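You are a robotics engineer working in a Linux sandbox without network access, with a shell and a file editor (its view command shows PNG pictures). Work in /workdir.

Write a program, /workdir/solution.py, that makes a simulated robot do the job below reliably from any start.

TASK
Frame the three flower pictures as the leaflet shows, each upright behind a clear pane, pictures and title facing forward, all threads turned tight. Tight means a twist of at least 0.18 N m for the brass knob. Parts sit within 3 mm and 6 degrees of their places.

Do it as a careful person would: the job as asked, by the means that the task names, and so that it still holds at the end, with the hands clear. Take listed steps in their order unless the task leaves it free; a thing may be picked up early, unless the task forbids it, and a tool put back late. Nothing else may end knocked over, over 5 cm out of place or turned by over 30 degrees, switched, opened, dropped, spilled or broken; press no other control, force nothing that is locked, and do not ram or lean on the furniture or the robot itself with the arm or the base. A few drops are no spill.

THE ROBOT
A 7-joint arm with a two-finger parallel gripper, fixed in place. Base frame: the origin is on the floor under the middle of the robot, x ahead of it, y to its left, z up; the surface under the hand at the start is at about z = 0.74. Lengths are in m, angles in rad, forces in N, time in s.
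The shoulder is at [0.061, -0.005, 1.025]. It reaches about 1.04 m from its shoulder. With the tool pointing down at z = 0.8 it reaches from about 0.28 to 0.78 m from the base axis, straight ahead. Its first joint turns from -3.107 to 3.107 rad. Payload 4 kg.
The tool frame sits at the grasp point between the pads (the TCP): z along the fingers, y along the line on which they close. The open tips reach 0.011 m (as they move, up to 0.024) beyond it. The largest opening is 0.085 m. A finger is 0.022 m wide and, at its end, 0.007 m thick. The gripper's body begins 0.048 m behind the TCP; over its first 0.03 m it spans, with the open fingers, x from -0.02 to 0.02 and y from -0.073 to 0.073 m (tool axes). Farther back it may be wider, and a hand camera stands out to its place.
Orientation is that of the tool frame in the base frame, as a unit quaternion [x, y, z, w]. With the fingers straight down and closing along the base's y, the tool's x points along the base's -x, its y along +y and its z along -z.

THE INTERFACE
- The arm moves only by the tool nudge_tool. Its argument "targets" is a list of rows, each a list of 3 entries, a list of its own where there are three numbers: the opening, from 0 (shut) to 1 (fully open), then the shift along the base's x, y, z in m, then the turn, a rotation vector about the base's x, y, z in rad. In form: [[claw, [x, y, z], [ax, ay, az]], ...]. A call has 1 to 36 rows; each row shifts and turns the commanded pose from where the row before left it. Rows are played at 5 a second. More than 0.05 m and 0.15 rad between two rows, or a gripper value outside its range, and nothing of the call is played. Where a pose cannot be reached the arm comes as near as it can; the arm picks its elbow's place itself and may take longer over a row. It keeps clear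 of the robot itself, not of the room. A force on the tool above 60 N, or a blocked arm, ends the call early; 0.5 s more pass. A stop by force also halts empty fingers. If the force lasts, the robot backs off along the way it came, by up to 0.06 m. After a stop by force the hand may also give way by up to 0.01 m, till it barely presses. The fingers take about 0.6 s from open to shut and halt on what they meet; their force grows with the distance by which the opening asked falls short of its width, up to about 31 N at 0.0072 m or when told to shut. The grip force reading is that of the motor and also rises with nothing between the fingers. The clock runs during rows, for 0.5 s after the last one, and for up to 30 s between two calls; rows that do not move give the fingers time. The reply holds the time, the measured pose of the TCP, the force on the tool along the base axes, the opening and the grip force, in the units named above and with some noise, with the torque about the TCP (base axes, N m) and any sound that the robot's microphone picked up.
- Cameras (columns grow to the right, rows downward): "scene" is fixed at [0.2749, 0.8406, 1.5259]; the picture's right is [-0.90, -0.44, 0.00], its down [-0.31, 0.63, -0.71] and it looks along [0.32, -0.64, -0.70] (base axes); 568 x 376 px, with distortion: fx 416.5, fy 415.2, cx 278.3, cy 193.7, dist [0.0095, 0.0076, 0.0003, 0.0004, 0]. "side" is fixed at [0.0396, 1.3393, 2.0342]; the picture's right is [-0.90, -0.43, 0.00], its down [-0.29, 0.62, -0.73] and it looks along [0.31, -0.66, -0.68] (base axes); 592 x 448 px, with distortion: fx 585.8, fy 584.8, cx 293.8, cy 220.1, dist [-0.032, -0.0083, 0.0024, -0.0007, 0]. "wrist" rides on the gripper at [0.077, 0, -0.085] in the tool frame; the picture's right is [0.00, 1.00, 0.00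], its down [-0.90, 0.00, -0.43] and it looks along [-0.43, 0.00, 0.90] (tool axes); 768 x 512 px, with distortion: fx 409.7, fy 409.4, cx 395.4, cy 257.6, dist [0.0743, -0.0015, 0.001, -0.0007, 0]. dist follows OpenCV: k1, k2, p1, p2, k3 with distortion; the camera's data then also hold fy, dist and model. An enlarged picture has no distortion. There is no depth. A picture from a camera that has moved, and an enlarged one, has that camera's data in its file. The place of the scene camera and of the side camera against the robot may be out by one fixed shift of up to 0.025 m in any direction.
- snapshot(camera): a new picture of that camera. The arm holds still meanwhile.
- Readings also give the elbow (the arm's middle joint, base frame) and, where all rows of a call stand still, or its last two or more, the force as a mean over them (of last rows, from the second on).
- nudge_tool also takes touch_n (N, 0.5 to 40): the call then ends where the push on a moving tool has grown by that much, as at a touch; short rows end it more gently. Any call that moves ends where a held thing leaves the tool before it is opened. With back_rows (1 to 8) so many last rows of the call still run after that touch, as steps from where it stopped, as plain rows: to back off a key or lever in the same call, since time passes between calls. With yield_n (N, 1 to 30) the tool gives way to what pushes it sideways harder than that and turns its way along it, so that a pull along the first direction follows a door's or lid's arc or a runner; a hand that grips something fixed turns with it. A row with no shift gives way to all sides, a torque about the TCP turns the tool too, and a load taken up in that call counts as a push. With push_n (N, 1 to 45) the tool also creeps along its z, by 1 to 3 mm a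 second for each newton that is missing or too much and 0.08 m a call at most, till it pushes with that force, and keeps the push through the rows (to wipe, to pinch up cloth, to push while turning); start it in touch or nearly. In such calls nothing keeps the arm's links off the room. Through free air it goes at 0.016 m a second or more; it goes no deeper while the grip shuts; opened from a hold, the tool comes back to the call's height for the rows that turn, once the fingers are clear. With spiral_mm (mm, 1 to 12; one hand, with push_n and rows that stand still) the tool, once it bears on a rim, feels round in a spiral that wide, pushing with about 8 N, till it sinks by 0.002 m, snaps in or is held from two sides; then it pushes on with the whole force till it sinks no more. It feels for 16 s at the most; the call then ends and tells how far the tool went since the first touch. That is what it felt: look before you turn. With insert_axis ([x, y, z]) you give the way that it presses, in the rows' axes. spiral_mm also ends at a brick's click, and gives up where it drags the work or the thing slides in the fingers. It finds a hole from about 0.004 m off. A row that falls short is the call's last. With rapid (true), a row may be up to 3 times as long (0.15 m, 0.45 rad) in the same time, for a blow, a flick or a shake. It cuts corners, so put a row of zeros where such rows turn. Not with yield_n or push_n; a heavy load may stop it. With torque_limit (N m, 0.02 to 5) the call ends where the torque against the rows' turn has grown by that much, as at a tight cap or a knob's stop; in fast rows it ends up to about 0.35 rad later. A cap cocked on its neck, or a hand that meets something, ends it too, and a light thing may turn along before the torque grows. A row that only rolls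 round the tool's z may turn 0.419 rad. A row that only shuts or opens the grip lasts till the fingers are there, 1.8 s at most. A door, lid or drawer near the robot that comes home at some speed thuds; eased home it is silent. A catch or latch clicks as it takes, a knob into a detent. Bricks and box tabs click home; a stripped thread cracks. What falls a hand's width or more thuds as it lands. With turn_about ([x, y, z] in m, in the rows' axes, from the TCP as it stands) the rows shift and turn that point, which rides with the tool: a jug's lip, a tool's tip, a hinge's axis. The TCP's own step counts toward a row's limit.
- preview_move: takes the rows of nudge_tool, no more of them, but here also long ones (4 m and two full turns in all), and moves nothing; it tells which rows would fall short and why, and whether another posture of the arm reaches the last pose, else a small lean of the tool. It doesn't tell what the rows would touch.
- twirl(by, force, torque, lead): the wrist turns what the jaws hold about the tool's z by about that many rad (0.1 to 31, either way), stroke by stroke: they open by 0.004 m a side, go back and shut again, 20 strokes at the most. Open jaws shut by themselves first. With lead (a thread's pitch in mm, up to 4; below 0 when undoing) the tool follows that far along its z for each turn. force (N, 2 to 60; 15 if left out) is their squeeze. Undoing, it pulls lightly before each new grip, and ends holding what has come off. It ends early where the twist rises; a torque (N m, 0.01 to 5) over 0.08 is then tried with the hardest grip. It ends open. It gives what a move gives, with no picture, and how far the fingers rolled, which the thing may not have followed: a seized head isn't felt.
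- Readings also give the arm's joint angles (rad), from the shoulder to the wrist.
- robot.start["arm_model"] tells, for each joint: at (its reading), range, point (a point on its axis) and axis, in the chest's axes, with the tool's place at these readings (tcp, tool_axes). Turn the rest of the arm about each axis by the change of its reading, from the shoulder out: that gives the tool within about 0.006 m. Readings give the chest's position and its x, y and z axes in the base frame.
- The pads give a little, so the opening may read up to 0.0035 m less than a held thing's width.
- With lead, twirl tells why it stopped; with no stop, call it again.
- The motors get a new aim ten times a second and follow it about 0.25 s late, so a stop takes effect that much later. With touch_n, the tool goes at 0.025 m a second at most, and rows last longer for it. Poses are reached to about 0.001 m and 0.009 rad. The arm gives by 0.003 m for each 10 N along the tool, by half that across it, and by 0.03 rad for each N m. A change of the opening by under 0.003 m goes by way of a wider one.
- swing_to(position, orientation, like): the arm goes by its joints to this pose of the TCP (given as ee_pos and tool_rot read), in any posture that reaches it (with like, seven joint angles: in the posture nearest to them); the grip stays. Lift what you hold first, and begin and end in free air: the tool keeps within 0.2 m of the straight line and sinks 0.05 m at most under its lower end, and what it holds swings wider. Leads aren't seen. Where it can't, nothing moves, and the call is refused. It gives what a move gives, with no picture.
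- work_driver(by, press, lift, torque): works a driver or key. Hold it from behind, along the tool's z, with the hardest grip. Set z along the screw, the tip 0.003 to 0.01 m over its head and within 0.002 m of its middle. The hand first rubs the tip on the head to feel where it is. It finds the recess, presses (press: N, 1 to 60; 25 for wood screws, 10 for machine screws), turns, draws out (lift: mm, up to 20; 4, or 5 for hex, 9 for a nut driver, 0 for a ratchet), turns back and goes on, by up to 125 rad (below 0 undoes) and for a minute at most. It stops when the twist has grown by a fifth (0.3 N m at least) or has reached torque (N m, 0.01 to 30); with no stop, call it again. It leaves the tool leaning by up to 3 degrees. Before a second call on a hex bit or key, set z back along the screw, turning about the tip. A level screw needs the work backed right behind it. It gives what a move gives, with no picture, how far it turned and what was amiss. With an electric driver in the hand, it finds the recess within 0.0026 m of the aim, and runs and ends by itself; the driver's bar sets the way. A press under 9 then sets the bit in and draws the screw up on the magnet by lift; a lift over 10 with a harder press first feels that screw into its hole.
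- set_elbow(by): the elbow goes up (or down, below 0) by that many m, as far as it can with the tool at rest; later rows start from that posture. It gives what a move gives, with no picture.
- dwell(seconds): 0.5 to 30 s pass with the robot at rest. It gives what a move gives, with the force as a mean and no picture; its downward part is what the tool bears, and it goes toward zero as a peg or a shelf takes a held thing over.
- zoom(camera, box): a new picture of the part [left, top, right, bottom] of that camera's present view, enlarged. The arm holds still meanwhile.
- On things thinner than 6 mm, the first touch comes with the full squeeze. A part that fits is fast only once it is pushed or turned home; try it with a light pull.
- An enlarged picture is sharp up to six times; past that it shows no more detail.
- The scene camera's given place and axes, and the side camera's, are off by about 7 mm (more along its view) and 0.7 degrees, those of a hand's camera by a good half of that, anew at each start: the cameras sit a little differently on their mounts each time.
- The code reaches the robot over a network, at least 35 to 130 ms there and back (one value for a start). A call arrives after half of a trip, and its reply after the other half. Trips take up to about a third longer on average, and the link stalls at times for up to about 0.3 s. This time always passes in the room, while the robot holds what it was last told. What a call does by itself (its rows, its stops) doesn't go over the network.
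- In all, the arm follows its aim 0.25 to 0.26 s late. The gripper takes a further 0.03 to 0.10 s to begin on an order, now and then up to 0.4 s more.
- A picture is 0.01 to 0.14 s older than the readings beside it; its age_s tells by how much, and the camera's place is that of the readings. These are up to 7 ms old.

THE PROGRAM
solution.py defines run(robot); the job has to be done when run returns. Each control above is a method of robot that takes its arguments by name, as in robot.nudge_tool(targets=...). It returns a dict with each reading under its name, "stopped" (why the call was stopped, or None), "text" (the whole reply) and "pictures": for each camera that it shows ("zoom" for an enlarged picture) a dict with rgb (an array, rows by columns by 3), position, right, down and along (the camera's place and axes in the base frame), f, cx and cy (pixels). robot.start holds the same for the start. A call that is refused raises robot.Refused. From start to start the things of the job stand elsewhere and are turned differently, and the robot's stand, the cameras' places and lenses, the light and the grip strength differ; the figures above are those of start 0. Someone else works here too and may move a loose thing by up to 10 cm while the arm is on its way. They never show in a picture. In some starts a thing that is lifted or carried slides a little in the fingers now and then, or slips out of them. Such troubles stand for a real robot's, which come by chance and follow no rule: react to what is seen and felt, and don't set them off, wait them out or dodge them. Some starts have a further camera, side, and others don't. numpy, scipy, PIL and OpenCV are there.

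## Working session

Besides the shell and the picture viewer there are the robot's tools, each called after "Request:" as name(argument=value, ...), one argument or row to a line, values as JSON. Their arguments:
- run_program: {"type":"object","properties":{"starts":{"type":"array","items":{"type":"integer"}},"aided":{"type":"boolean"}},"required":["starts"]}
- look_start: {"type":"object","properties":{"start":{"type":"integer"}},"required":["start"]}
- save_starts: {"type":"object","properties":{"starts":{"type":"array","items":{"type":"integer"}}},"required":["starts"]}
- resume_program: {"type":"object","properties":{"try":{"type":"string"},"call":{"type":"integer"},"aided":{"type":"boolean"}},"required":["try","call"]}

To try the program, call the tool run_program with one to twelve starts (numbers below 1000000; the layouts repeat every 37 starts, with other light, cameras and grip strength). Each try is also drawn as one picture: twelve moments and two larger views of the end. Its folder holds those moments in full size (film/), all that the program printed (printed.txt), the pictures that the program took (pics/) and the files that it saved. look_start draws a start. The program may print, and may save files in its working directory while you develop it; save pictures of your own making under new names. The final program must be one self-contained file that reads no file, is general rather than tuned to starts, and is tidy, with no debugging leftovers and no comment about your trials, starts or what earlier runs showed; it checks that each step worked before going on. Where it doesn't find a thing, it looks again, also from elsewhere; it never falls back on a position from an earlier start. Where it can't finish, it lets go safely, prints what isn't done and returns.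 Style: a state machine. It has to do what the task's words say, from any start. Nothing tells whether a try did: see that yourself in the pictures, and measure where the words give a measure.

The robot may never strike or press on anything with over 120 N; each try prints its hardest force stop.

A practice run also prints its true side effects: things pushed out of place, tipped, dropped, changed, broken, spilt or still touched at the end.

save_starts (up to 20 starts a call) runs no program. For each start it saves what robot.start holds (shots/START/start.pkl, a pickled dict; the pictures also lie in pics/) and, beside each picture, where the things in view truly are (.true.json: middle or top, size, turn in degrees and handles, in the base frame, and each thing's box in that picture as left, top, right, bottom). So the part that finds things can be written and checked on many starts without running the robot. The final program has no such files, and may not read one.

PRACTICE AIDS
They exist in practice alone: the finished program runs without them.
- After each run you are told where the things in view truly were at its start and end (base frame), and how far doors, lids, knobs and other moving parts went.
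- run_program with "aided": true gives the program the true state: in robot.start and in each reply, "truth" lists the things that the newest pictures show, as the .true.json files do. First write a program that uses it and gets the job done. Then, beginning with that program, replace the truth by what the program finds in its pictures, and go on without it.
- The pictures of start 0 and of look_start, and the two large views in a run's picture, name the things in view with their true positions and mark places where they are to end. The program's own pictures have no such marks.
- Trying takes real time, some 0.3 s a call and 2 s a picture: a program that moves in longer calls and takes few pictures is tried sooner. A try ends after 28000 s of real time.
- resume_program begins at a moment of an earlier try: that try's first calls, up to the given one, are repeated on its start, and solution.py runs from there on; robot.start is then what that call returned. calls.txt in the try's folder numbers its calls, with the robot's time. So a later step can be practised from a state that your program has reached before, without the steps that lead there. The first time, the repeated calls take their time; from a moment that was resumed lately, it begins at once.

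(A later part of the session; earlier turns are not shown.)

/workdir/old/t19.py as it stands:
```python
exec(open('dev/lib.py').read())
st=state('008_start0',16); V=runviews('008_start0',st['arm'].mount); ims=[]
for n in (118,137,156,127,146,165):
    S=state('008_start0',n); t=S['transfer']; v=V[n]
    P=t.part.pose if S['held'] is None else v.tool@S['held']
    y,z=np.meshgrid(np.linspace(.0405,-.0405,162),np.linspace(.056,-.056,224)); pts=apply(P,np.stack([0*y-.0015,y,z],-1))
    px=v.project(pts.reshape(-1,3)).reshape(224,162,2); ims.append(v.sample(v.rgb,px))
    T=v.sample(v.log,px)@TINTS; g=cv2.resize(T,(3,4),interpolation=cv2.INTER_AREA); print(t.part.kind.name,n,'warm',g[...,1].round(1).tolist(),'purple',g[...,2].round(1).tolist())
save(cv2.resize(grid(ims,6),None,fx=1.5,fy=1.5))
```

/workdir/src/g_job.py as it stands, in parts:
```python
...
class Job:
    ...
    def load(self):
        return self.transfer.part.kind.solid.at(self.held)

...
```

```bash
cd /workdir && head -c 29000 src/g_job.py
```

```text
# ---------------------------------------------------------------------------------- turning a knob

PITCH = 0.001
TIGHT = 0.24            # N m


class Thread:
    """A knob on its rod, turned by rolling the tool, which may lean a little against the rod."""
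    SWEEP = 2.4             # rad to each side of the wrist's middle

    def __init__(self, arm, target, held, height):
        self.arm, self.target, self.height = arm, target, height
        self.head = apply(held, 0.006 * Z)      # in the tool frame, on its axis
        self.width = arm.opening
        self.level = arm.pose[:3, 1]            # the line on which the fingers close square to the rod
        self.strokes = 0

    def error(self):
        """From the point between the pads to the knob's head."""
        return apply(self.target, (0.006 + max(self.height, 0.0)) * Z) - apply(self.arm.pose, self.head)

    def wind_back(self, wrist_angle):
        """Lets go, rolls back till the wrist stands at this angle, and centres the fingers on the knob."""
        arm = self.arm
        arm.grip(self.width + 0.012)
        before = self.error()
        arm.roll(arm.wrist_angle - wrist_angle)
        arm.play([arm.row((before + self.error()) / 2)])
        note("   back", before * 1e3, self.error() * 1e3, arm.wrist_angle)

    def turn_down(self):
        """Turns the knob as far as the wrist goes; tells whether it got hard to turn."""
        arm, before = self.arm, self.arm.pose
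        arm.grip(self.width - 0.0012)
        by = max(arm.wrist_angle + self.SWEEP, 0.4)
        seated = arm.roll(by, shift=-PITCH * by / (2 * np.pi) * Z * (self.height > 0), torque_limit=0.1)
        turned = (turn_between(before, arm.pose) @ before[:3, 2]) % (2 * np.pi)
        self.height -= PITCH * min(turned, by) / (2 * np.pi)
        self.strokes += 1
        note("   down", by, turned, self.height * 1e3, self.error() * 1e3, arm.reply["wrist_force"], arm.reply["torque"], arm.opening, arm.reply["grasp_force"], seated)
        return bool(seated)

    def has_taken(self):
        """Tries with a light pull whether the thread holds the knob."""
        arm, before = self.arm, self.arm.pose
        taken = arm.feel(shifted(before, 0.008 * Z), 3, 0.0015)
        note("pull", taken, off(before, arm.pose, pose(before[:3, 3])), arm.reply["wrist_force"])
        return taken

    def tighten(self):
        """Gives the torque about the rod that the knob bears after a short, firm stroke."""
        arm = self.arm
        closing = arm.pose[:3, 1]
        past = np.arctan2(np.cross(self.level, closing) @ arm.pose[:3, 2], self.level @ closing)
        past = (past + np.pi / 2) % np.pi - np.pi / 2
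        options = arm.wrist_angle + past + 0.3 + np.array([-np.pi, 0, np.pi])
        self.wind_back(options[np.abs(options).argmin()])
        idle = arm.torque(4)
        arm.grip(0.0)
        stopped = arm.roll(0.6, step=0.04, torque_limit=TIGHT + 0.05)
        note("   firm", stopped, arm.wrist_angle, self.error() * 1e3, arm.reply["wrist_force"], arm.reply["torque"], arm.opening, idle)
        self.strokes += 1
        return float((arm.torque(4) - idle) @ self.target[:3, 2])


# ---------------------------------------------------------------------------------- the job

LOOKING_CLAW = 0.022    # with the fingers so, they hide little and their edges show the camera's mounting
# Ways of looking: the point looked at, its distance, and the tool's bearing and tilt in degrees.
BOARD_LOOKS = (((-0.06, -0.25, 0), 0.40, 0, 25), ((-0.02, 0, 0.02), 0.32, 75, 50), ((-0.06, 0, 0), 0.40, 0, 25),
               ((-0.06, 0.24, 0), 0.40, 15, 30), ((-0.02, 0.02, 0.02), 0.30, -35, 10))
FOOT_LOOKS = (((-0.02, -0.06, 0.05), 0.34, 0, 45), ((-0.02, 0.06, 0.05), 0.34, 45, 45))
FRAME_LOOKS = (((-0.02, 0.03, 0.09), 0.34, 0, 75), ((-0.02, -0.03, 0.09), 0.36, 0, 45))
LOOSE_THINGS = Boxes.spanning((-0.33, 0.2, -0.5, 0.5, 0, 0.12))     # room kept for parts whose place is not known
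DITHER = ((0, 0, 0), (-0.0015, 0, 0), (0.0015, 0, 0), (0, 0.0015, 0), (0, -0.0015, 0))
MOST_EFFORTS = 26       # plans and setbacks on the way to one place
MOST_VIEWS = 24         # in one search


class Job:
    """A state machine: each state is a method that does one step, checks it and gives the next state."""

    def __init__(self, robot):
        self.robot = robot
        self.arm = Arm(robot)
        self.room = None
        self.views = []             # of the wrist camera, since things last changed
        self.focus = None           # where a part was lost
        self.transfer = None
        self.held = None            # the held part's pose in the tool frame
        self.misses = 0             # of the opening, with the part that is held
        self.foot_in_doubt = False
        self.thread = None          # the knob that is being turned
        self.tight = []             # the places of the knobs that are tight
        self.troubles = []          # poses of the tool at which a step has failed
        self.efforts = 0
        self.fewest_open = len(PLACES)
        self.reason = None

    def run(self):
        state = self.locate
        while state:
            try:
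                state = state()
            except (Setback, self.robot.Refused) as setback:
                state = self.after(setback)

    def after(self, setback):
        self.efforts, self.reason = self.efforts + 1, str(setback)
        return self.recover if self.efforts <= MOST_EFFORTS + 4 * (self.held is not None) else self.give_up

    # Finding things.

    def locate(self):
        """Finds the board and the leaflet roughly."""
        for views in self.overviews():
            match, board = find_board(views, self.arm.shoulder)
            seen, share = fit_outline(PLAIN_FIXTURE, board, views, [0.02] * 3 + [0.01, 0.01, 0.03],
                                      [0.012, 0.008, 0.006, 0.004, 0.003])
            contrast, leaflet = find_leaflet(views, seen)
            note("locate", match, share, contrast, leaflet[:3, 3])
            if match > 0.3 and share > SEEN and contrast > 0.1:
                self.room = Room(board, leaflet)
                return self.survey
        raise Setback("the framing board and the leaflet were not found")

    def overviews(self):
        """Views of the whole table: from each fixed camera, then from the hand held high."""
        for camera in sorted(self.robot.start["pictures"].keys() - {"wrist"}):
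            yield [View(self.robot.snapshot(camera=camera)["pictures"][camera], np.zeros(6))]
        arm, views = self.arm, []
        arm.move(shifted(arm.pose, max(0.0, arm.shoulder[2] + 0.1 - arm.pose[2, 3]) * Z))
        for bearing in (-1.0, -0.35, 0.35, 1.0):
            arm.swing(np.array([bearing, -0.2, 0, 1.3, 0, 1.3, 0]))
            views.append(arm.look())
        yield views

    def look_from(self, tool):
        self.arm.travel(tool, self.wide_berth())
        return self.arm.look()

    def wide_berth(self):
        """Readies the hand for looking, and gives what it has to keep clear of meanwhile."""
        self.arm.claw = LOOKING_CLAW
        return self.room.obstacles() + LOOSE_THINGS.at(self.room.board)

    def look_at(self, frame, looks):
        return [self.look_from(stance(self.arm, self.wide_berth(), frame, *look)) for look in looks]

    def scout(self, count):
        """Takes more views, of the places that those at hand show least."""
        for _ in range(count):
            self.views.append(self.look_from(vantage(self.arm, self.room, self.wide_berth(), self.views,
                                                     *self.room.hiding_places(self.focus))))

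    def survey(self):
        """Measures the board, the foot and the mounting of the wrist camera."""
        room = self.room
        self.views = self.look_at(room.board, BOARD_LOOKS)
        room.board = find_board(self.views, self.arm.shoulder)[1]
        share = room.measure(self.views)
        note("survey", share, self.arm.mount * 1e3, room.tint)
        if share < SEEN:
            self.room = None
            raise Setback("the framing board could not be measured")
        self.scout(3)
        return self.search

    def search(self):
        """Finds the missing parts in the views at hand, or looks for them from more places."""
        room = self.room
        if self.views:
            room.take_stock(self.views, 0.68 if len(self.views) < MOST_VIEWS / 2 else 0.5)
        missing = room.missing()
        if not missing:
            self.focus = None
            return self.choose
        self.reason = "not found: " + ", ".join(kind.name for kind in missing)
        note(self.reason)
        if len(self.views) >= MOST_VIEWS:
            return self.give_up
        self.scout(2)
        return self.search

    def lose(self, *parts):
        """Forgets where these parts are, so that they are looked for."""
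        self.room.parts = [part for part in self.room.parts if part not in parts]
        self.views, self.focus = [], parts[0].pose[:3, 3] if parts else None

    def check_foot(self):
        """Measures the foot anew from two sides; it lies loose and may have slid."""
        room = self.room
        where, share = room.fit_foot(self.look_at(room.foot, FOOT_LOOKS), [0.012, 0.008, 0.005, 0.003, 0.002, 0.0015, 0.001, 0.001])
        note("check foot", share, off(room.foot, where))
        if share < SEEN:
            raise Setback("the foot is not where it was")
        room.move_foot(where)
        self.foot_in_doubt = False
        return self.choose

    # Taking a part.

    def open_places(self):
        return [place for place in PLACES if place in self.room.unfilled() or place.kind is KNOB and place not in self.tight]

    def choose(self):
        """Plans the next pick and put, in the leaflet's order."""
        arm, room, places = self.arm, self.room, self.open_places()
        if len(places) < self.fewest_open:
            self.fewest_open, self.efforts, self.troubles, arm.wary = len(places), 0, [], False
        if self.efforts > MOST_EFFORTS:
            return self.give_up
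        if self.foot_in_doubt:
            return self.check_foot
        if room.missing():
            return self.search
        if not places:
            return self.inspect
        place, self.efforts = places[0], self.efforts + 1
        if place not in room.unfilled():
            return self.reach_for_knob
        early = early_transfer(arm, room, self.troubles) if place is PLACES[0] else None
        self.transfer = t = early or next_transfer(arm, room, place, self.troubles)
        if t is None:
            self.lose(*room.loose(place.kind))
            raise Setback(f"there is no way to take the {place.kind.name}")
        note("plan", "EARLY" if early else "", t.part.kind.name, apply(inverse(room.board), t.part.pose[:3, 3]), "to", apply(inverse(room.board), t.target[:3, 3]), "tilt", t.grasp.tilt, "cost", float(t.cost), "fall", float(t.fall), t.grasp.play)
        return self.approach

    def approach(self):
        """Goes near the part and sees whether it is still there."""
        arm, room, t = self.arm, self.room, self.transfer
        part, arm.claw = t.part, t.grasp.opening
        self.troubles.append(t.pick)
        arm.travel(backed(t.pick, STANDOFF), room.obstacles(), then=[t.pick, shifted(t.pick, LIFT * Z)])
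        view = arm.look()
        seen, share = fit_outline(part.kind, part.pose, [view], [0.004, 0.004, 0.0003, 0.002, 0.002, 0.03],
                                  [0.004, 0.003, 0.002, 0.001, 0.001], room.blockers(part), room.level(part.pose))
        note("seen", share, off(part.pose, seen, room.level(part.pose)))
        if share > SEEN:
            part.pose = seen
        elif len(self.troubles) < 3 or share < 0.3:
            self.lose(part)
            self.views = [view]
            raise Setback(f"the {part.kind.name} is not where it was")
        return self.grasp

    def take(self, tool):
        """Goes in by feel and grips the part; backs out again where that fails."""
        arm, t = self.arm, self.transfer
        met = arm.close_in(tool, -tool[:3, 2], (0.045, 0.028, 0.012, 0))
        note("at grasp", met, off(tool, arm.pose), arm.reply["wrist_force"])
        if not met:
            arm.grip(0.0)
        note("gripped", arm.opening, arm.reply["grasp_force"], off(tool, arm.pose), arm.reply["wrist_force"])
        if not self.holding():
            arm.grip(t.grasp.opening)
            self.lose(*self.room.loose_near(t.part))
            arm.move(backed(tool, STANDOFF), step=0.025)
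            raise Setback(f"the fingers missed the {t.part.kind.name}")

    def grasp(self):
        """Grips the part and lifts it."""
        arm, t = self.arm, self.transfer
        self.take(t.pick)
        slip = inverse(arm.pose) @ t.pick
        self.held = twist(np.r_[slip[:3, 3] * (1, 0, 1), turn_between(pose(), slip) * Y]) @ inverse(t.grasp.tool)
        self.lift(self.hanging_free(arm.pose, LIFT))
        self.troubles.pop()
        return self.carry

    def holding(self):
        return self.arm.claw == 0 and abs(self.arm.opening - self.transfer.grasp.width) < 0.004

    def check_hold(self):
        if not self.holding():
            raise Setback(f"the {self.transfer.part.kind.name} slipped out of the fingers")

    @property
    def load(self):
        return self.transfer.part.kind.solid.at(self.held)

    def hanging_free(self, tool, least):
        """The pose, at least so far above this one, at which the held part hangs free."""
        obstacles = self.room.obstacles(self.transfer.part)
        poses = [shifted(tool, rise * Z) for rise in np.arange(least, 0.2, 0.004)]
        return next((above for above in poses if self.load.at(above).clear_of(obstacles, 0.008)), poses[0])

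    def lift(self, tool):
        """Raises the held part by feel. One that does not come is let go."""
        arm, t = self.arm, self.transfer
        if arm.feel(tool, 8) and self.holding():
            arm.grip(t.grasp.opening)
            self.foot_in_doubt = True
            raise Setback(f"the {t.part.kind.name} is stuck")
        self.check_hold()

    # Setting it in.

    def carry(self):
        t, room = self.transfer, self.room
        tool, self.misses = t.target @ inverse(self.held), 0
        self.troubles.append(tool)
        self.arm.travel(self.hanging_free(tool, t.entry + 0.02), room.obstacles(t.part), self.load, then=[shifted(tool, t.fall * Z)])
        if t.place and t.place not in room.tried:
            room.tried.append(t.place)
        return self.align

    def align(self):
        """Sees how the part sits in the fingers now, and brings it right over its opening."""
        arm, t = self.arm, self.transfer
        self.check_hold()
        held = self.seen_in_hand(arm.look())
        if held is not self.held:
            self.held, t.grasp = held, replace(t.grasp, tool=inverse(held))
            planner = Planner(arm, self.room, t.part, grasps=[t.grasp])
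            falls = planner.endings(t.place)[2] if t.place else [0.0] * planner.has_room(t.target, 0)
            if len(falls) == 0:
                raise Setback(f"the {t.part.kind.name} has slid too far in the fingers")
            t.fall = falls[0]
            arm.move(self.above(t.entry + 0.022), step=0.02)
        for stops in ((0.011, 0.005), (0.0035,), (0.0025,)):
            if arm.close_in(self.above(t.entry), Z, stops, self.end):
                return self.try_again
            note("over", *self.miss())
            if np.linalg.norm(self.offset()[:2]) < 0.0008:
                break
        return self.insert

    def seen_in_hand(self, view):
        """The held part's pose in the tool frame: the one known, unless the view clearly shows another."""
        kind, pads = self.transfer.part.kind, view.tool @ pose(0.015 * Z)
        known, blockers = view.tool @ self.held, self.room.blockers(self.transfer.part)

        def fit(start, reaches):
            return fit_outline(kind, start, [view], [0.003, 0.0004, 0.003, 0.004, 0.04, 0.004], reaches, blockers, pads)

        seen, share = fit(known, [0.003, 0.002, 0.001, 0.001])
        note("held", share, off(known, seen, pads), "end", off(known, seen, known @ pose(kind.lower_end)), self.arm.opening)
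        if share < CLEARLY_SEEN or self.misses:
            slides = [twist((x, 0, z, 0, pivot, 0)) for x in (-0.006, 0, 0.006) for z in (-0.006, 0, 0.006, 0.012)
                      for pivot in (-0.24, -0.12, 0, 0.12, 0.24)]
            other, better = max((fit(pads @ slide @ inverse(pads) @ known, [0.005, 0.003, 0.002, 0.001, 0.001])
                                 for slide in slides), key=lambda found: found[1])
            note("held?", better, off(known, other, pads), "end", off(known, other, known @ pose(kind.lower_end)))
            if better > share + (0.08 if self.misses else 0.2):
                seen, share = other, better
        change = apply(seen, kind.lower_end) - apply(known, kind.lower_end)
        moved = np.linalg.norm(change[:2]) > (0.001 if self.misses else 0.002) or abs(change[2]) > 0.004 \
            or np.linalg.norm(seen[:3, 2] - known[:3, 2]) > 0.035
        return inverse(view.tool) @ seen if share > SEEN and moved else self.held

    @property
    def end(self):
        """The held part's lower end in the tool frame."""
        return apply(self.held, self.transfer.part.kind.lower_end)

    def above(self, height):
        """The tool's pose with the held part so far above its target; a little to the side after a miss."""
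        aside = self.transfer.target[:3, :3] @ DITHER[self.misses]
        return shifted(self.transfer.target, aside + height * Z) @ inverse(self.held)

    def offset(self):
        return apply(self.arm.pose, self.end) - apply(self.above(0), self.end)

    def lower(self, height, force, step):
        """Lowers the held part by feel to this height above its target; tells whether it met something."""
        met = self.arm.feel(self.above(height), force, step, self.end)
        note("lower", height, met, *self.miss())
        self.check_hold()
        return met

    def miss(self):
        return (self.offset() @ self.room.foot[:3, :3] * 1e3).round(1), (turn_between(self.above(0), self.arm.pose) * 1e3).round(), self.arm.reply["wrist_force"], self.arm.reply["torque"]

    def insert(self):
        """Lowers the part; the height at which it meets something tells whether it went in."""
        t = self.transfer
        if t.part.kind is KNOB and t.place:
            went_in = self.lower(0.001, 3, 0.0015) and self.offset()[2] < t.entry - 0.0017
            return self.start_thread if went_in else self.try_again
        if t.entry < 0.02:
            self.lower(-0.003, 4, 0.0015)
            return self.release if self.offset()[2] < (t.entry / 2 or 0.009) else self.try_again
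        if self.lower(t.entry - 0.008, 5, 0.002):
            return self.try_again
        if self.lower(t.fall or 0.007, 10, 0.005):
            return self.release if self.offset()[2] < max(t.entry / 2, 0.016) else self.try_again
        if not t.fall:
            self.lower(-0.003, 5, 0.0015)
        return self.release

    def try_again(self):
        t = self.transfer
        self.foot_in_doubt |= t.place is not None
        self.lift(self.above(max(t.entry + 0.02, self.offset()[2] + 0.01)))
        if self.misses + 1 == len(DITHER):
            raise Setback(f"the {t.part.kind.name} does not go in")
        self.misses += 1
        return self.align

    def release(self):
        arm, t = self.arm, self.transfer
        arm.grip(t.grasp.opening)
        t.part.pose, t.part.place, self.held = t.target, t.place, None
        arm.move(backed(arm.pose, STANDOFF), step=0.025)
        return self.verify

    def verify(self):
        """Sees whether the part sits where it was put, and whether the foot has stayed."""
        room, t, view = self.room, self.transfer, self.arm.look()
        seen, share = room.fit_upright(t.part.kind, t.target, [view], t.part)
        foot, foot_share = room.fit_foot([view], [0.004, 0.002, 0.001, 0.001])
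        slid = max(np.linalg.norm(apply(foot, y * Y) - apply(room.foot, y * Y)) for y in (-ROD_Y, ROD_Y))
        note("put", share, off(t.target, seen), "foot", foot_share, off(room.foot, foot), slid)
        self.foot_in_doubt |= slid > 0.0015 or foot_share < 0.4
        if share < 0.5 or distance(seen, t.target) > 0.003:
            self.lose(t.part)
            raise Setback(f"the {t.part.kind.name} is not where it was put")
        self.troubles.pop()
        return self.choose

    # Turning a knob.

    def start_thread(self):
        """Gives the knob its first turn and tries whether the thread has taken it."""
        arm, t = self.arm, self.transfer
        self.thread, before = Thread(arm, t.target, self.held, self.offset()[2]), arm.wrist_angle
        self.thread.turn_down()
        if self.thread.has_taken():
            t.part.pose, t.part.place, self.held = t.target, t.place, None
            return self.screw
        arm.roll(arm.wrist_angle - before)
        arm.grip(0.0)
        return self.try_again

    def screw(self):
        """One long stroke with a light grip, which cannot harm the thread."""
        self.thread.wind_back(Thread.SWEEP)
        seated = self.thread.turn_down()
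        return self.tighten if seated or self.thread.height < -0.001 else self.screw

    def tighten(self):
        """One short stroke with the hardest grip, and a measure of the twist that the knob then bears."""
        torque = self.thread.tighten()
        note("torque", torque)
        self.check_hold()
        if torque >= TIGHT:
            self.tight.append(self.transfer.place)
            return self.release
        if self.thread.strokes > 30:
            raise Setback("the knob does not get tight")
        return self.tighten if torque > 0.08 else self.screw

    def reach_for_knob(self):
        """Comes back to a knob that sits on its rod and is not tight yet."""
        arm, room, place = self.arm, self.room, self.open_places()[0]
        part, target = next(part for part in room.parts if part.place is place), room.target(place)
        indices = Planner(arm, room, part, self.troubles).endings(place)[0]
        if len(indices) == 0:
            raise Setback("there is no way to reach the knob")
        grasp = KNOB.grasps[indices[0]]
        self.transfer, arm.claw = Transfer(part, pose(), grasp, target, place, 0.0, 0.0), grasp.opening
        tool = shifted(target, 0.003 * Z) @ grasp.tool
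        self.troubles.append(tool)
        arm.travel(backed(tool, STANDOFF), room.obstacles(), then=[tool])
        seen, share = room.fit_upright(KNOB, shifted(target, 0.003 * Z), [arm.look()], part)
        height = np.clip(seen[2, 3] - target[2, 3], 0, 0.006) if share > SEEN else 0.003
        self.take(shifted(target, height * Z) @ grasp.tool)
        self.thread = Thread(arm, target, inverse(grasp.tool), height)
        return self.screw

    # When a step has failed.

    def recover(self):
        """Puts down what is held, or gets the hand clear and looks again."""
        arm, t = self.arm, self.transfer
        if self.room is None or self.room.tint is None:
            return self.locate
        if self.held is not None and self.holding():
            return self.park
        if self.held is not None:
            t.part.pose, self.held = arm.pose @ self.held, None
            self.lose(*self.room.loose_near(t.part))
        self.foot_in_doubt |= arm.wary
        self.clear_hand()
        return self.choose

    def park(self):
        """Makes a free spot the held part's target."""
        t = self.transfer
        self.lift(self.hanging_free(self.arm.pose, 0.01))
        spot = Planner(self.arm, self.room, t.part, self.troubles, [replace(t.grasp, tool=inverse(self.held))]).parking()
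        if spot is None:
            raise Setback(f"there is no room for the {t.part.kind.name}")
        t.target, t.place, t.fall = spot, None, 0.0
        return self.carry

    def clear_hand(self):
        """Opens the fingers if they are shut and takes the hand up out of the things."""
        arm = self.arm
        if arm.claw < arm.opening - 0.0005:
            arm.grip(min(FULL_OPENING, arm.opening + 0.016))
        if not hand(arm.opening).at(arm.pose).clear_of(self.room.obstacles(), 0.02):
            arm.play(arm.rows([backed(arm.pose, 0.05)]), touch_n=15)
        lowest = hand(arm.opening).at(arm.pose).corners()[..., 2].min() - self.room.board[2, 3]
        if lowest < 0.14:
            arm.play(arm.rows([shifted(arm.pose, (0.14 - lowest) * Z)]), touch_n=15)

    # The end.

    def inspect(self):
        """Looks at the finished frame from the front, with the hand well clear of it."""
        room = self.room
        views = self.look_at(room.foot, FRAME_LOOKS)
        faults = []
        for part in room.parts:
            if part.kind in FRONTS:
                matches = room.fronts_at(part.pose, views, part)
                note("inspect", part.kind.name, [round(float(m), 2) for m in matches.values()])
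                faults += [part.kind.name] * (max(matches, key=matches.get) is not part.kind)
            elif part.kind is not PANE:
                seen, share = room.fit_upright(part.kind, part.pose, views, part)
                note("inspect", part.kind.name, share, off(part.pose, seen))
                faults += [part.kind.name] * (share < 0.4 or distance(seen, part.pose) > 0.003)
        print("The frame is built." + (f" Not seen in place at the end: {', '.join(faults)}." if faults else ""))
        return None

    def give_up(self):
        """Sets down what is still held, lets go and tells what is left."""
        arm, room = self.arm, self.room
        if self.held is not None and self.holding():
            arm.play(arm.rows([shifted(arm.pose, (room.board[2, 3] - arm.pose[2, 3]) * Z)]), touch_n=4)
        if room:
            self.clear_hand()
        print(f"Stopped: {self.reason}. Not done:", ", ".join(place.kind.name for place in (self.open_places() if room else PLACES)))
        return None


def run(robot):
    Job(robot).run()
```

```bash
cd /workdir && cat build.py && cat dev/harness.py dev/run2.py dev/truth.py dev/exp_swing.py dev/lib.py dev/dls.py
```

```text
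import glob,sys
s=''.join(open(f).read() for f in sorted(glob.glob('/workdir/src/*.py')))
for a in sys.argv[1:]:
    s+='\n'+(open(a).read() if a.endswith('.py') else a)+'\n'
open('/workdir/solution.py','w').write(s.rstrip()+'\n')
# ---- dev harness (not part of the final program)
import pickle, io, time, traceback
np.set_printoptions(precision=3, suppress=True, linewidth=220)
def off(a, b, frame=None):
    f = a if frame is None else frame
    c = inverse(f) @ b @ inverse(a) @ f
    if frame is not None and distance(frame, a) > 0.13: c[:3, 3] = (b[:3, 3] - a[:3, 3]) @ f[:3, :3]
    return "[" + " ".join(f"{v:.1f}" for v in c[:3, 3] * 1e3) + " | " + " ".join(f"{v:.0f}" for v in turn_between(pose(), c) * 1e3) + "]"
SPY = None; QUIET = 0
def note(*a):
    print(f"#{SPY.n} t{SPY.t:.0f}" if SPY else "", *[f"{v:.3f}" if isinstance(v, float) else str(v).replace("\n", " | ") for v in a], file=SPY.file if SPY else None, flush=True) if not QUIET else 0
class Spy:
    def __init__(s, robot, n=0):
        s.r, s.n, s.t, s.log, s.Refused, s.start, s.truth = robot, n, 0, [], robot.Refused, robot.start, robot.start.get('truth')
        s.file = open('notes.txt', 'w')
    def __getattr__(s, name):
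        def call(**kw):
            s.n += 1
            try: r = getattr(s.r, name)(**kw)
            except s.Refused as e:
                note('REFUSED', name, str(e)[:150]); s.n -= 1; raise
            s.t = r.get('time', s.t)
            if r.get('pictures') and r.get('truth'): s.truth = r['truth']
            s.log.append((s.n, name, kw, {k: v for k, v in r.items() if k != 'pictures'}))
            if name == 'preview_move' and 'fall short' in r['text']: note('PREVIEW', r['text'][:200])
            for l in r['text'].split('\n'):
                if any(w in l for w in ('sound', 'heard', 'crack', 'click', 'thud', 'microphone')): note('SOUND', l)
            if name == 'set_elbow': note('ELBOW', r['elbow'], r['joint angles'], r['ee_pos'], r['text'][:100])
            return r
        return call
NAMED = {'POST': POST, 'PANE': PANE, 'PLATE': PLATE, 'RAIL': RAIL, 'KNOB': KNOB, **{f'PIC{i}': p for i, p in enumerate((FERN, ROSE, POPPY))}, **{f'PL{i}': p for i, p in enumerate(PLACES)}}
def dumps(x):
    f = io.BytesIO(); p = pickle.Pickler(f)
    def pid(o):
        if isinstance(o, Spy): return 'robot'
        if isinstance(o, type) and o.__name__ in globals() and globals()[o.__name__] is o and o.__module__ == Job.__module__: return 'class ' + o.__name__
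        return next((k for k, v in NAMED.items() if v is o), None)
    p.persistent_id = pid; p.dump(x); return f.getvalue()
def loads(b, robot=None):
    u = pickle.Unpickler(io.BytesIO(b))
    u.persistent_load = lambda k: robot if k == 'robot' else globals()[k[6:]] if k.startswith('class ') else NAMED[k]
    return u.load()
LOUD=0
def true_report(job):
    T=SPY.start.get('truth')
    if not T: return
    F=true_fixture(T); r=job.room; note('board err',off(F,r.board)); tp=true_parts(T,F)
    for p in r.parts:
        q=min((q for q in tp if q.kind is p.kind),key=lambda q:distance(q.pose,p.pose),default=None)
        if q is None or distance(q.pose,p.pose)>.002: note('   ERR',p.kind.name,q and ((p.pose[:3,3]-q.pose[:3,3])@F[:3,:3]*1e3).round(1))
def run(robot):
    global SPY
    SPY = Spy(robot); job = Job(SPY); saved = {}; state = job.locate; first = True; t0=time.time()
    if globals().get('ONLY'): keep=[PLACES[i] for i in ONLY]
    try:
        while state:
            name = state.__name__
            if SPY.t > globals().get('LIMIT', 1700): note('TIME LIMIT'); break
            if name == 'choose' and first:
                first = False; true_report(job)
                if globals().get('SURVEY_ONLY'): break
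                if globals().get('ONLY'):
                    Room.missing=(lambda all_: lambda s: Counter(p.kind for p in all_) - Counter(p.kind for p in s.parts))(list(PLACES)); PLACES[:] = keep
            views, job.views, lv, job.arm.last_view = job.views, [], job.arm.last_view, None
            saved[SPY.n] = (name, dumps(job.__dict__)); job.views, job.arm.last_view = views, lv
            if name not in ('screw','grasp','insert','align','release','verify','approach'): note('==', name, f'real {time.time()-t0:.0f}')
            try: state = state()
            except (Setback, robot.Refused) as e:
                note('SETBACK in', name, e)
                if job.held is not None or name in ('grasp',): SPY.snapshot(camera='scene')
                state = job.after(e)
    except Exception:
        print(traceback.format_exc())
    job.views = []; job.arm.last_view = None
    saved[SPY.n] = ('end', dumps(job.__dict__))
    pickle.dump(dict(saved=saved, log=SPY.log), open('dev.pkl', 'wb'))
KINDS={'grooved post':POST,'fern picture':FERN,'rose picture':ROSE,'poppy picture':POPPY,'acrylic pane':PANE,'top rail':RAIL,'brass knob':KNOB,'title plate':PLATE}
def true_fixture(T):
    t=[x for x in T if x['name']=='title plate'][0]
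    F=turn(Z,t['yaw']+90); F[:3,3]=np.array(t['centre'])+F[:3,:3]@[.18,-.1,-.011]; return F
def true_parts(T,F):
    out=[]
    for t in T:
        if t['name'] not in KINDS: continue
        k=KINDS[t['name']]; R=turn(Z,t['yaw']+90)
        if t['tilt']:
            s=1
            if k is RAIL: s=np.sign(apply(inverse(F),np.array(t['centre']))[0])*np.sign(R[:3,0]@F[:3,0])
            R=R@turn(Y,s*t['tilt'])
        out.append(Part(k,pose(t['centre'],R[:3,:3])))
    return out
def run(robot):
    arm=Arm(robot); rng=np.random.default_rng(int(abs(robot.start['ee_pos'][0])*1e4)); out=[]
    arm.move(shifted(arm.pose,.2*Z))
    for i in range(70):
        while True:
            q0=arm.joints
            goal=np.array([rng.uniform(-1,1.8),rng.uniform(-.3,1.),rng.uniform(-1.5,1.5),rng.uniform(.6,2.2),rng.uniform(-2.4,2.4),rng.uniform(-1.6,1.6),rng.uniform(-2.8,2.8)])
            q=q0+(goal-q0)*rng.choice([.15,.3,.6,1])
            Ls=[arm.links(x) for x in np.linspace(q0,q,12)]
            if min(L[3:,2,3].min() for L in Ls)>1.12 and min(L[-1,0,3] for L in Ls)>.15: break
        T=arm.links(q)[-1]; t0=arm.reply['time']
        P=np.array([L[-1,:3,3] for L in Ls]); d=unit(P[-1]-P[0]); dev=np.linalg.norm(np.cross(P-P[0],d),axis=1).max(); sink=min(P[0,2],P[-1,2])-P[:,2].min()
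        try:
            arm.read(robot.swing_to(position=T[:3,3].tolist(),like=q.tolist(),orientation=Rotation.from_matrix(T[:3,:3]).as_quat().tolist())); res=arm.reply['stopped'] or 'ok'
        except robot.Refused as e: res='REF '+str(e)
        out.append((q0,q,arm.joints,T,dev,sink,res,arm.reply['time']-t0))
    pickle.dump(out,open('sw.pkl','wb'))
import glob,sys,json,os,pickle,time
for f in sorted(glob.glob('/workdir/src/*.py')): exec(compile(open(f).read(),f,'exec'))
np.set_printoptions(precision=3,suppress=True,linewidth=200)
def shot(s):
    st=pickle.load(open(f'/workdir/shots/{s}/start.pkl','rb'))
    T={}
    for c in ('scene','side','wrist'):
        p=f'/workdir/shots/{s}/pics/000_{c}.true.json'
        if os.path.exists(p):
            for x in json.load(open(p))['things']: T[(x['name'],tuple(x['centre']))]=x
    return st,list(T.values())
exec(open('/workdir/dev/truth.py').read())
exec(open('/workdir/dev/harness.py').read())
def runlog(run):
    d=pickle.load(open(f'/workdir/runs/{run}/dev.pkl','rb')); return d
def tool_of(r): return pose(r['ee_pos'],Rotation.from_quat(r['tool_rot']).as_matrix())
def runviews(run,mount,cam='wrist'):
    """call number -> View"""
    d=runlog(run); fs=sorted(f for f in glob.glob(f'/workdir/runs/{run}/pics/*_{cam}.json') if not os.path.basename(f).startswith('000'))
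    calls=[c for c in d['log'] if (c[1]=='snapshot' and c[2]['camera']==cam) or (cam=='zoom' and c[1]=='zoom')]; out={}
    for f,c in zip(fs[len(fs)-len(calls):],calls):
        j=json.load(open(f)); j['rgb']=cv2.imread(f[:-4]+'png')[...,::-1].copy(); r=[x[3] for x in d['log'] if x[0]<c[0] and 'ee_pos' in x[3]][-1]; t=tool_of(r)
        out[c[0]]=View(j,mount,float(np.clip(r['opening'],0,.085))); out[c[0]].ee=t; out[c[0]].reply=r; out[c[0]].truth=c[3].get('truth')
    if cam=='wrist':
        b=np.median([v.ee[:3,3]-(v.given@inverse(CAMERA))[:3,3] for v in out.values()],axis=0)
        for v in out.values(): v.given=shifted(v.given,b)
    return out
def state(run,n):
    s=runlog(run)['saved']; k=max(k for k in s if k<=n); return loads(s[k][1])
def draw(v,sh,F,sc=1,others=NO_BOXES,im=None,col=(0,255,0)):
    if im is None: im=cv2.resize(v.rgb,None,fx=sc,fy=sc,interpolation=cv2.INTER_CUBIC)
    for u in visible_outline(v,sh.outline,F,others+v.hand+sh.solid.grown(-.0004).at(F))[1]: cv2.circle(im,tuple(np.round(((u+.5)*sc-.5)*16).astype(int)),14,col,-1,cv2.LINE_AA,4)
    return im
def save(im,f='/workdir/pics/m.png'): cv2.imwrite(f,np.ascontiguousarray(im[...,::-1]))
def grid(ims,cols):
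    ims=list(ims)+[np.zeros_like(ims[0])]*(-len(ims)%cols); return np.vstack([np.hstack(ims[i:i+cols]) for i in range(0,len(ims),cols)])

def cviews(s,mount):
    S=pickle.load(open(f'/workdir/dev/C{s}.pkl','rb')); vs=[View(S[k],mount,0.0) for k in 'abcdef']
    o=np.median([S[k]['p']-v.tool[:3,3] for k,v in zip('abcdef',vs)],axis=0)
    vs.append(View(S['start']['wrist'],mount,.085))
    for v in vs: v.given=shifted(v.given,o)
    return pose(S['O'],S['Y']),S['truth'],vs

def endstate(run):
    s=runlog(run)['saved']; return loads(s[max(s)][1])
def survey_set(run):
    S=endstate(run); V=runviews(run,S['arm'].mount); T=shot(int(run.split('start')[1]))[1]; r=S['room']
    return S,r,list(V.values()),true_parts(T,r.board)
LOUD=0
class Model:
    def __init__(s,st):
        m=st['arm_model']; s.at=np.array(m['at']); s.P=np.array(m['point'])+st['chest position']; s.A=unit(np.array(m['axis'])); s.R=np.array(m['range'])
        s.T=pose(np.array(m['tcp'])+st['chest position'],Rotation.from_matrix(np.array(m['tool_axes']).T).as_matrix())
    def fk(s,q,jac=False):
        M=np.eye(4); J=[]
        for i in range(7):
            J.append((M[:3,:3]@s.A[i],apply(M,s.P[i]))); R=rotation_of(s.A[i]*(q[i]-s.at[i])); M=M@pose(s.P[i]-R@s.P[i],R)
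        T=M@s.T
        return (T,np.array([np.r_[np.cross(a,T[:3,3]-p),a] for a,p in J]).T) if jac else T
    def follow(s,q,poses,lam=1e-3,w=np.ones(7),sub=3):
        q=np.array(q,float)
        for T in poses:
            for it in range(12):
                C,J=s.fk(q,True); e=np.r_[T[:3,3]-C[:3,3],turn_between(C,T)]
                if np.abs(e).max()<1e-4: break
                Jw=J*w; dq=w*(Jw.T@np.linalg.solve(Jw@Jw.T+lam*np.eye(6),e)); dq*=min(1,.2/np.abs(dq).max()); q=np.clip(q+dq,*s.R.T)
        return q
```

```bash
cd /workdir && cat > t20.py <<'E'
import pickle, numpy as np
np.set_printoptions(precision=2, suppress=True, linewidth=220)
R=pickle.load(open('runs/016_start1/sw.pkl','rb'))
print(len(R))
for i,r in enumerate(R):
    q0,ql,qr,T,dev,sink,res,t=r
    print(i,np.array(q0),np.array(ql),'ERR %.2f'%np.abs(np.array(qr)-ql).max(),'dev %.2f sink %.2f'%(dev,sink),str(res)[:60],round(t,1))
E
python t20.py
```

```text
70
0 [-0.64  0.53  0.    0.56  0.    2.05 -2.5 ] [ 0.45  0.27 -0.73  0.61  0.91  0.05  0.09] ERR 0.08 dev 0.32 sink 0.00 ok 9.1
1 [ 0.46  0.29 -0.75  0.58  0.86  0.05  0.17] [ 0.56  0.58 -1.08  0.61  1.59 -0.15  0.05] ERR 0.07 dev 0.01 sink 0.00 ok 2.7
2 [ 0.59  0.6  -1.    0.59  1.54 -0.17  0.07] [-0.15  0.79 -0.46  1.    1.6   0.23 -1.6 ] ERR 0.07 dev 0.16 sink 0.00 ok 5.4
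3 [-0.13  0.79 -0.39  0.99  1.57  0.19 -1.61] [ 1.4   0.58  0.95  0.83 -1.68 -1.26 -1.55] ERR 0.08 dev 0.27 sink 0.00 ok 10.0
4 [ 1.4   0.53  0.87  0.86 -1.61 -1.29 -1.55] [ 1.03  0.39  0.82  1.24 -1.39 -1.02 -1.78] ERR 0.03 dev 0.02 sink 0.00 ok 1.9
5 [ 1.06  0.37  0.85  1.26 -1.38 -1.01 -1.79] [ 0.88  0.44  0.54  1.46 -1.04 -0.8  -0.75] ERR 0.02 dev 0.01 sink 0.00 ok 3.8
6 [ 0.87  0.42  0.52  1.47 -1.03 -0.81 -0.73] [ 0.67  0.49  0.34  1.57 -0.91 -0.47 -0.86] ERR 0.01 dev 0.01 sink 0.00 ok 1.9
7 [ 0.66  0.48  0.33  1.58 -0.91 -0.48 -0.86] [ 0.72  0.49  0.44  1.67 -0.67 -0.63 -0.72] ERR 0.04 dev 0.00 sink 0.00 ok 1.4
8 [ 0.69  0.47  0.39  1.69 -0.68 -0.65 -0.7 ] [ 0.57  0.42  0.52  1.69 -0.72 -0.35 -0.55] ERR 0.02 dev 0.01 sink 0.00 ok 1.6
9 [ 0.55  0.4   0.51  1.71 -0.71 -0.36 -0.53] [ 0.2  -0.26 -0.97  1.84 -0.37 -1.41 -2.3 ] ERR 0.05 dev 0.15 sink 0.00 ok 5.7
10 [ 0.24 -0.2  -0.97  1.81 -0.34 -1.42 -2.25] [ 0.08  0.07 -0.36  1.72 -0.76 -1.02 -0.97] ERR 0.03 dev 0.07 sink 0.00 ok 4.5
11 [ 0.05  0.08 -0.39  1.71 -0.75 -1.02 -0.97] [ 1.64 -0.05  0.42  0.9   2.06  0.08 -1.84] ERR 0.08 dev 0.17 sink 0.00 ok 8.8
12 [ 1.63 -0.06  0.4   0.9   1.98  0.08 -1.76] [ 1.45 -0.08  0.35  1.17  1.09 -0.04 -0.52] ERR 0.79 dev 0.01 sink 0.00 ok 4.8
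13 [ 1.59 -0.1   0.46  1.17  1.88 -0.01 -1.29] [ 0.5   0.02  0.14  1.47  1.18  0.43 -1.03] ERR 0.31 dev 0.08 sink 0.00 ok 3.7
14 [ 0.8   0.01  0.45  1.49  1.17  0.43 -1.02] [ 0.76  0.01  0.45  1.39  0.65  0.25 -1.24] ERR 0.02 dev 0.01 sink 0.00 ok 2.2
15 [ 0.76  0.    0.45  1.39  0.64  0.26 -1.22] [ 0.88  0.05  0.56  1.41  0.44  0.42 -1.06] ERR 0.14 dev 0.00 sink 0.00 ok 1.4
16 [ 0.74  0.04  0.41  1.42  0.45  0.42 -1.06] [-0.19  0.33  0.14  1.35  0.49  1.11 -0.15] ERR 0.02 dev 0.07 sink 0.00 ok 3.4
17 [-0.18  0.32  0.15  1.36  0.48  1.1  -0.15] [-0.06  0.27  0.45  1.16  0.04  1.01 -0.11] ERR 0.03 dev 0.01 sink 0.00 ok 2.0
18 [-0.08  0.25  0.42  1.17  0.06  1.01 -0.12] [-0.09  0.15  0.17  1.43  0.66  0.67  0.15] ERR 0.01 dev 0.01 sink 0.00 ok 2.6
19 [-0.09  0.15  0.17  1.43  0.65  0.67  0.15] [ 0.26  0.09 -0.77  1.7   1.01 -0.53 -0.94] ERR 0.03 dev 0.24 sink 0.00 ok 5.3
20 [ 0.26  0.12 -0.78  1.68  1.02 -0.53 -0.94] [ 0.42  0.24 -0.86  1.59  0.69 -0.33 -0.49] ERR 0.04 dev 0.01 sink 0.00 ok 2.0
21 [ 0.46  0.26 -0.82  1.58  0.69 -0.34 -0.47] [ 0.73  0.12 -0.39  1.7   0.54  0.07 -0.75] ERR 0.13 dev 0.02 sink 0.00 ok 2.0
22 [ 0.71  0.14 -0.4   1.68  0.42  0.07 -0.63] [ 0.57  0.43 -0.37  1.17 -0.91  0.56 -1.4 ] ERR 0.02 dev 0.04 sink 0.01 ok 4.8
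23 [ 0.56  0.44 -0.39  1.16 -0.89  0.55 -1.4 ] [ 0.53  0.44 -0.23  1.23 -1.    0.42 -1.51] ERR 0.02 dev 0.00 sink 0.00 ok 2.0
24 [ 0.51  0.45 -0.25  1.23 -0.99  0.41 -1.5 ] [ 1.27  0.06  0.74  0.99 -1.44 -0.13 -1.84] ERR 0.13 dev 0.07 sink 0.00 ok 3.0
25 [ 1.18  0.04  0.61  1.01 -1.44 -0.14 -1.81] [ 0.2   0.19  0.97  1.17 -0.79  0.04 -1.2 ] ERR 0.07 dev 0.10 sink 0.00 ok 4.0
26 [ 0.27  0.17  1.04  1.19 -0.79  0.04 -1.19] [ 0.48  0.22  1.07  1.21 -0.61  0.16 -1.05] ERR 0.05 dev 0.01 sink 0.00 ok 2.2
27 [ 0.53  0.19  1.11  1.24 -0.57  0.15 -1.06] [ 0.15  0.65  0.15  1.49  1.51 -1.4  -0.94] ERR 0.02 dev 0.19 sink 0.00 ok 8.2
28 [ 0.16  0.65  0.18  1.49  1.51 -1.41 -0.95] [ 0.08 -0.25  0.06  1.42 -0.26  1.36  2.74] ERR 0.03 dev 0.34 sink 0.00 ok 11.3
29 [ 0.11 -0.26  0.08  1.42 -0.25  1.36  2.74] [ 0.6   0.02 -0.35  1.42 -0.62  1.12  1.86] ERR 0.10 dev 0.06 sink 0.00 ok 3.3
30 [ 0.51  0.03 -0.44  1.41 -0.61  1.11  1.85] [ 0.44  0.02 -0.35  1.51 -0.64  1.07  1.85] ERR 0.02 dev 0.00 sink 0.00 ok 2.0
31 [ 0.43  0.03 -0.37  1.51 -0.63  1.06  1.85] [-0.14  0.16 -0.1   1.65 -0.52  0.39  1.5 ] ERR 0.04 dev 0.09 sink 0.00 ok 2.7
32 [-0.11  0.16 -0.06  1.64 -0.56  0.41  1.53] [-0.19  0.2   0.1   1.49 -0.18  0.33  0.98] ERR 0.01 dev 0.01 sink 0.00 ok 3.0
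33 [-0.19  0.2   0.11  1.49 -0.18  0.33  0.99] [-0.29  0.29  0.24  1.48  0.    0.5   0.83] ERR 0.02 dev 0.01 sink 0.00 ok 1.3
34 [-0.29  0.28  0.24  1.49 -0.01  0.49  0.85] [ 0.86 -0.05 -0.17  1.69  0.46  0.81  1.97] ERR 0.02 dev 0.13 sink 0.00 ok 4.0
35 [ 0.88 -0.05 -0.15  1.68  0.47  0.81  1.97] [0.17 0.11 0.34 1.52 0.27 0.38 0.87] ERR 0.07 dev 0.09 sink 0.00 ok 4.0
36 [0.24 0.1  0.41 1.54 0.26 0.37 0.88] [ 0.2   0.31  0.68  1.58 -0.32  0.22  0.85] ERR 0.03 dev 0.01 sink 0.00 ok 2.5
37 [ 0.23  0.3   0.7   1.6  -0.33  0.23  0.86] [ 0.4   0.28  0.75  1.46 -0.19  0.32  0.36] ERR 0.02 dev 0.00 sink 0.00 ok 2.5
38 [ 0.42  0.26  0.77  1.47 -0.19  0.33  0.37] [ 0.07  0.21  0.76  1.62 -0.59  0.36  0.25] ERR 0.04 dev 0.01 sink 0.00 ok 1.9
39 [ 0.07  0.18  0.73  1.64 -0.54  0.35  0.23] [ 0.58  0.4   1.07  1.29  0.39 -0.45 -1.04] ERR 0.07 dev 0.09 sink 0.00 ok 4.9
40 [ 0.57  0.35  1.01  1.31  0.39 -0.44 -0.97] [ 0.65  0.39  0.91  1.27  0.12 -0.32 -1.08] ERR 0.03 dev 0.00 sink 0.00 ok 1.6
41 [ 0.67  0.37  0.92  1.29  0.14 -0.32 -1.08] [ 0.6   0.27  0.95  1.04 -0.57 -1.03  0.52] ERR 0.04 dev 0.06 sink 0.00 ok 5.4
42 [ 0.61  0.23  0.92  1.07 -0.53 -1.04  0.53] [ 0.41  0.23  0.93  1.21 -0.12 -0.74  0.76] ERR 0.03 dev 0.02 sink 0.00 ok 2.1
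43 [ 0.43  0.2   0.92  1.23 -0.11 -0.74  0.77] [ 1.11 -0.15  1.35  1.7  -1.72  1.33 -2.09] ERR 0.11 dev 0.26 sink 0.09 ok 10.2
44 [ 1.03 -0.2   1.24  1.73 -1.68  1.29 -2.09] [ 1.   -0.19  0.97  1.64 -1.37  1.17 -1.36] ERR 0.04 dev 0.00 sink 0.00 ok 2.9
45 [ 0.95 -0.22  0.93  1.67 -1.36  1.17 -1.35] [ 0.37 -0.24  0.83  1.15  0.57  1.14  0.9 ] ERR 0.03 dev 0.15 sink 0.10 ok 7.6
46 [ 0.34 -0.27  0.8   1.17  0.58  1.13  0.9 ] [ 0.12 -0.23 -0.09  1.35 -0.81  0.22 -2.7 ] ERR 0.04 dev 0.09 sink 0.00 ok 11.1
47 [ 0.12 -0.23 -0.08  1.35 -0.85  0.23 -2.66] [ 0.11 -0.06 -0.25  1.46 -1.02  0.25 -1.92] ERR 0.14 dev 0.01 sink 0.00 ok 3.1
48 [ 0.25 -0.06 -0.13  1.46 -1.    0.23 -1.93] [ 0.71  0.02  0.12  1.53 -0.26  0.01 -0.88] ERR 0.29 dev 0.02 sink 0.00 ok 3.9
49 [ 0.42  0.03 -0.17  1.53 -0.23  0.   -0.9 ] [ 0.24  0.07  0.43  1.09  0.05  0.79 -1.58] ERR 0.13 dev 0.06 sink 0.00 ok 3.8
50 [ 0.12  0.06  0.3   1.1   0.07  0.79 -1.58] [ 0.31  0.08  0.31  1.23  0.    0.45 -1.72] ERR 0.10 dev 0.01 sink 0.00 ok 2.5
51 [ 0.22  0.07  0.21  1.23  0.03  0.45 -1.73] [-0.67  0.12  0.8   0.75 -0.04 -0.63 -1.02] ERR 0.05 dev 0.21 sink 0.00 ok 3.9
52 [-0.62  0.1   0.84  0.77 -0.03 -0.63 -1.01] [ 0.7   0.95 -0.44  0.69  1.21 -0.38  0.5 ] ERR 0.05 dev 0.46 sink 0.00 ok 7.8
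53 [ 0.72  0.96 -0.39  0.68  1.2  -0.4   0.47] [ 0.63  0.76 -0.51  1.03  0.44 -0.12  1.09] ERR 0.10 dev 0.02 sink 0.00 ok 2.9
54 [ 0.64  0.76 -0.48  1.02  0.52 -0.13  0.99] [ 1.21  0.13 -0.43  1.52 -0.95 -0.96  1.11] ERR 0.07 dev 0.10 sink 0.00 ok 4.8
55 [ 1.16  0.15 -0.49  1.5  -0.93 -0.98  1.11] [ 0.75  0.3   0.09  1.46 -0.61 -1.16  1.01] ERR 0.01 dev 0.06 sink 0.00 ok 2.8
56 [ 0.74  0.3   0.08  1.46 -0.61 -1.16  1.01] [ 0.37  0.21  0.29  1.26 -0.1  -1.2   0.47] ERR 0.01 dev 0.02 sink 0.00 ok 2.4
57 [ 0.36  0.21  0.28  1.27 -0.1  -1.2   0.46] [ 0.18  0.21  0.16  1.21 -0.42 -0.87  0.18] ERR 0.01 dev 0.01 sink 0.00 ok 1.7
58 [ 0.18  0.2   0.17  1.22 -0.41 -0.88  0.17] [ 0.14  0.12  0.56  1.44 -0.45 -0.51  0.05] ERR 0.03 dev 0.02 sink 0.00 ok 1.8
59 [ 0.11  0.1   0.53  1.46 -0.44 -0.52  0.06] [-0.86 -0.19  0.07  1.53  1.78  0.71  0.7 ] ERR 0.06 dev 0.14 sink 0.11 ok 7.9
60 [-0.79 -0.2   0.11  1.53  1.78  0.73  0.7 ] [-0.76  0.09  0.42  1.38  1.52  0.43  0.01] ERR 0.02 dev 0.00 sink 0.00 ok 2.8
61 [-0.74  0.08  0.44  1.4   1.52  0.44  0.01] [-0.75  0.16  0.29  1.33  1.44  0.46 -0.3 ] ERR 0.02 dev 0.00 sink 0.00 ok 1.6
62 [-0.74  0.16  0.3   1.33  1.43  0.46 -0.28] [-0.41  0.18  0.4   1.39  1.11  0.17 -0.35] ERR 0.02 dev 0.02 sink 0.00 ok 1.8
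63 [-0.41  0.17  0.4   1.4   1.09  0.18 -0.34] [-0.09  0.19  0.21  1.52  0.78  0.21 -0.38] ERR 0.02 dev 0.02 sink 0.00 ok 1.7
64 [-0.07  0.19  0.23  1.52  0.77  0.21 -0.37] [ 0.39  0.07 -0.12  1.29  1.23 -0.12  0.13] ERR 0.05 dev 0.08 sink 0.00 ok 2.9
65 [ 0.33  0.07 -0.17  1.28  1.22 -0.13  0.15] [ 0.14  0.26  0.74  1.75  0.71 -0.47 -1.21] ERR 0.05 dev 0.10 sink 0.00 ok 5.3
66 [ 0.1   0.23  0.69  1.77  0.69 -0.46 -1.16] [ 0.17  0.21  0.11  1.76  0.06 -0.12 -0.01] ERR 0.01 dev 0.02 sink 0.00 ok 4.1
67 [ 0.18  0.21  0.12  1.77  0.07 -0.12 -0.02] [ 0.13  0.1  -0.34  1.78  0.68  0.33  0.74] ERR 0.04 dev 0.02 sink 0.00 ok 2.9
68 [ 0.15  0.11 -0.3   1.77  0.65  0.33  0.78] [-0.01  0.02  0.23  1.73 -0.04 -0.13  0.63] ERR 0.07 dev 0.04 sink 0.00 ok 3.0
69 [-0.09  0.02  0.16  1.74 -0.02 -0.13  0.61] [ 0.21  0.18 -0.2   1.51  0.6   0.02  1.  ] ERR 0.07 dev 0.03 sink 0.00 ok 2.6
```

```bash
cd /workdir && grep -n -E "SETBACK|REFUSED" runs/015_start*/notes.txt | cut -c1-170 | awk -F: '{k=$1":"$3; sub(/#[0-9]+ t[0-9]+/,"",k); c[k]++} END{for(k in c) print c[k], k}' | sort -k2 | head -70; cat t19.py; ls runs/015_start1 | head; grep -n -i "swing" runs/015_start16/calls.txt | head
```

```text
1 runs/015_start1/notes.txt: SETBACK in approach the post is not where it was
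1 runs/015_start1/notes.txt: SETBACK in carry the arm cannot swing round
1 runs/015_start1/notes.txt: SETBACK in grasp the knob slipped out of the fingers
1 runs/015_start1/notes.txt: SETBACK in grasp the top rail slipped out of the fingers
13 runs/015_start1/notes.txt: SETBACK in tighten the knob does not get tight
4 runs/015_start1/notes.txt: SETBACK in verify the top rail is not where it was put
14 runs/015_start11/notes.txt: SETBACK in choose there is no way to take the top rail
2 runs/015_start11/notes.txt: SETBACK in grasp the fingers missed the top rail
25 runs/015_start12/notes.txt: SETBACK in search the arm cannot rise
1 runs/015_start12/notes.txt: SETBACK in verify the top rail is not where it was put
2 runs/015_start16/notes.txt: SETBACK in search the arm cannot swing round
1 runs/015_start16/notes.txt: SETBACK in survey the arm cannot swing round
1 runs/015_start19/notes.txt: SETBACK in align the pane has slid too far in the fingers
29 runs/015_start19/notes.txt: SETBACK in park there is no room for the pane
1 runs/015_start19/notes.txt: SETBACK in search the arm fell short
1 runs/015_start19/notes.txt: SETBACK in survey the arm cannot swing round
1 runs/015_start2/notes.txt: SETBACK in approach the post is not where it was
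14 runs/015_start2/notes.txt: SETBACK in tighten the knob does not get tight
1 runs/015_start2/notes.txt: SETBACK in try_again the top rail does not go in
1 runs/015_start5/notes.txt: SETBACK in grasp the fingers missed the knob
13 runs/015_start5/notes.txt: SETBACK in tighten the knob does not get tight
1 runs/015_start5/notes.txt: SETBACK in try_again the top rail does not go in
1 runs/015_start7/notes.txt: SETBACK in align the post slipped out of the fingers
1 runs/015_start7/notes.txt: SETBACK in search the arm cannot swing round
exec(open('/workdir/dev/lib.py').read())
np.set_printoptions(precision=2)
run,a,b=sys.argv[1],int(sys.argv[2]),int(sys.argv[3])
L=runlog(run)['log']; last=a-1
for n,name,kw,r in L:
    if a<=n<=b:
        if n>last+1: print('  refused',n-last-1)
        last=n
        if name=='preview_move': print(n,'prev',r['text'][:110])
        elif 'ee_pos' in r: print(n,name[:5],len(kw.get('targets',[])),np.array(r['joint angles']),r['ee_pos'],(r['stopped'] or '')[:60],np.array(kw['like']) if 'like' in kw else '')
calls.txt
dev.pkl
film
film.png
notes.txt
pics
printed.txt
solution.py
25:25 110.7 s swing_to
26:26 112.7 s swing_to
27:27 114.6 s swing_to
28:28 116.5 s swing_to
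43:43 188.0 s swing_to
79:79 293.7 s swing_to
```

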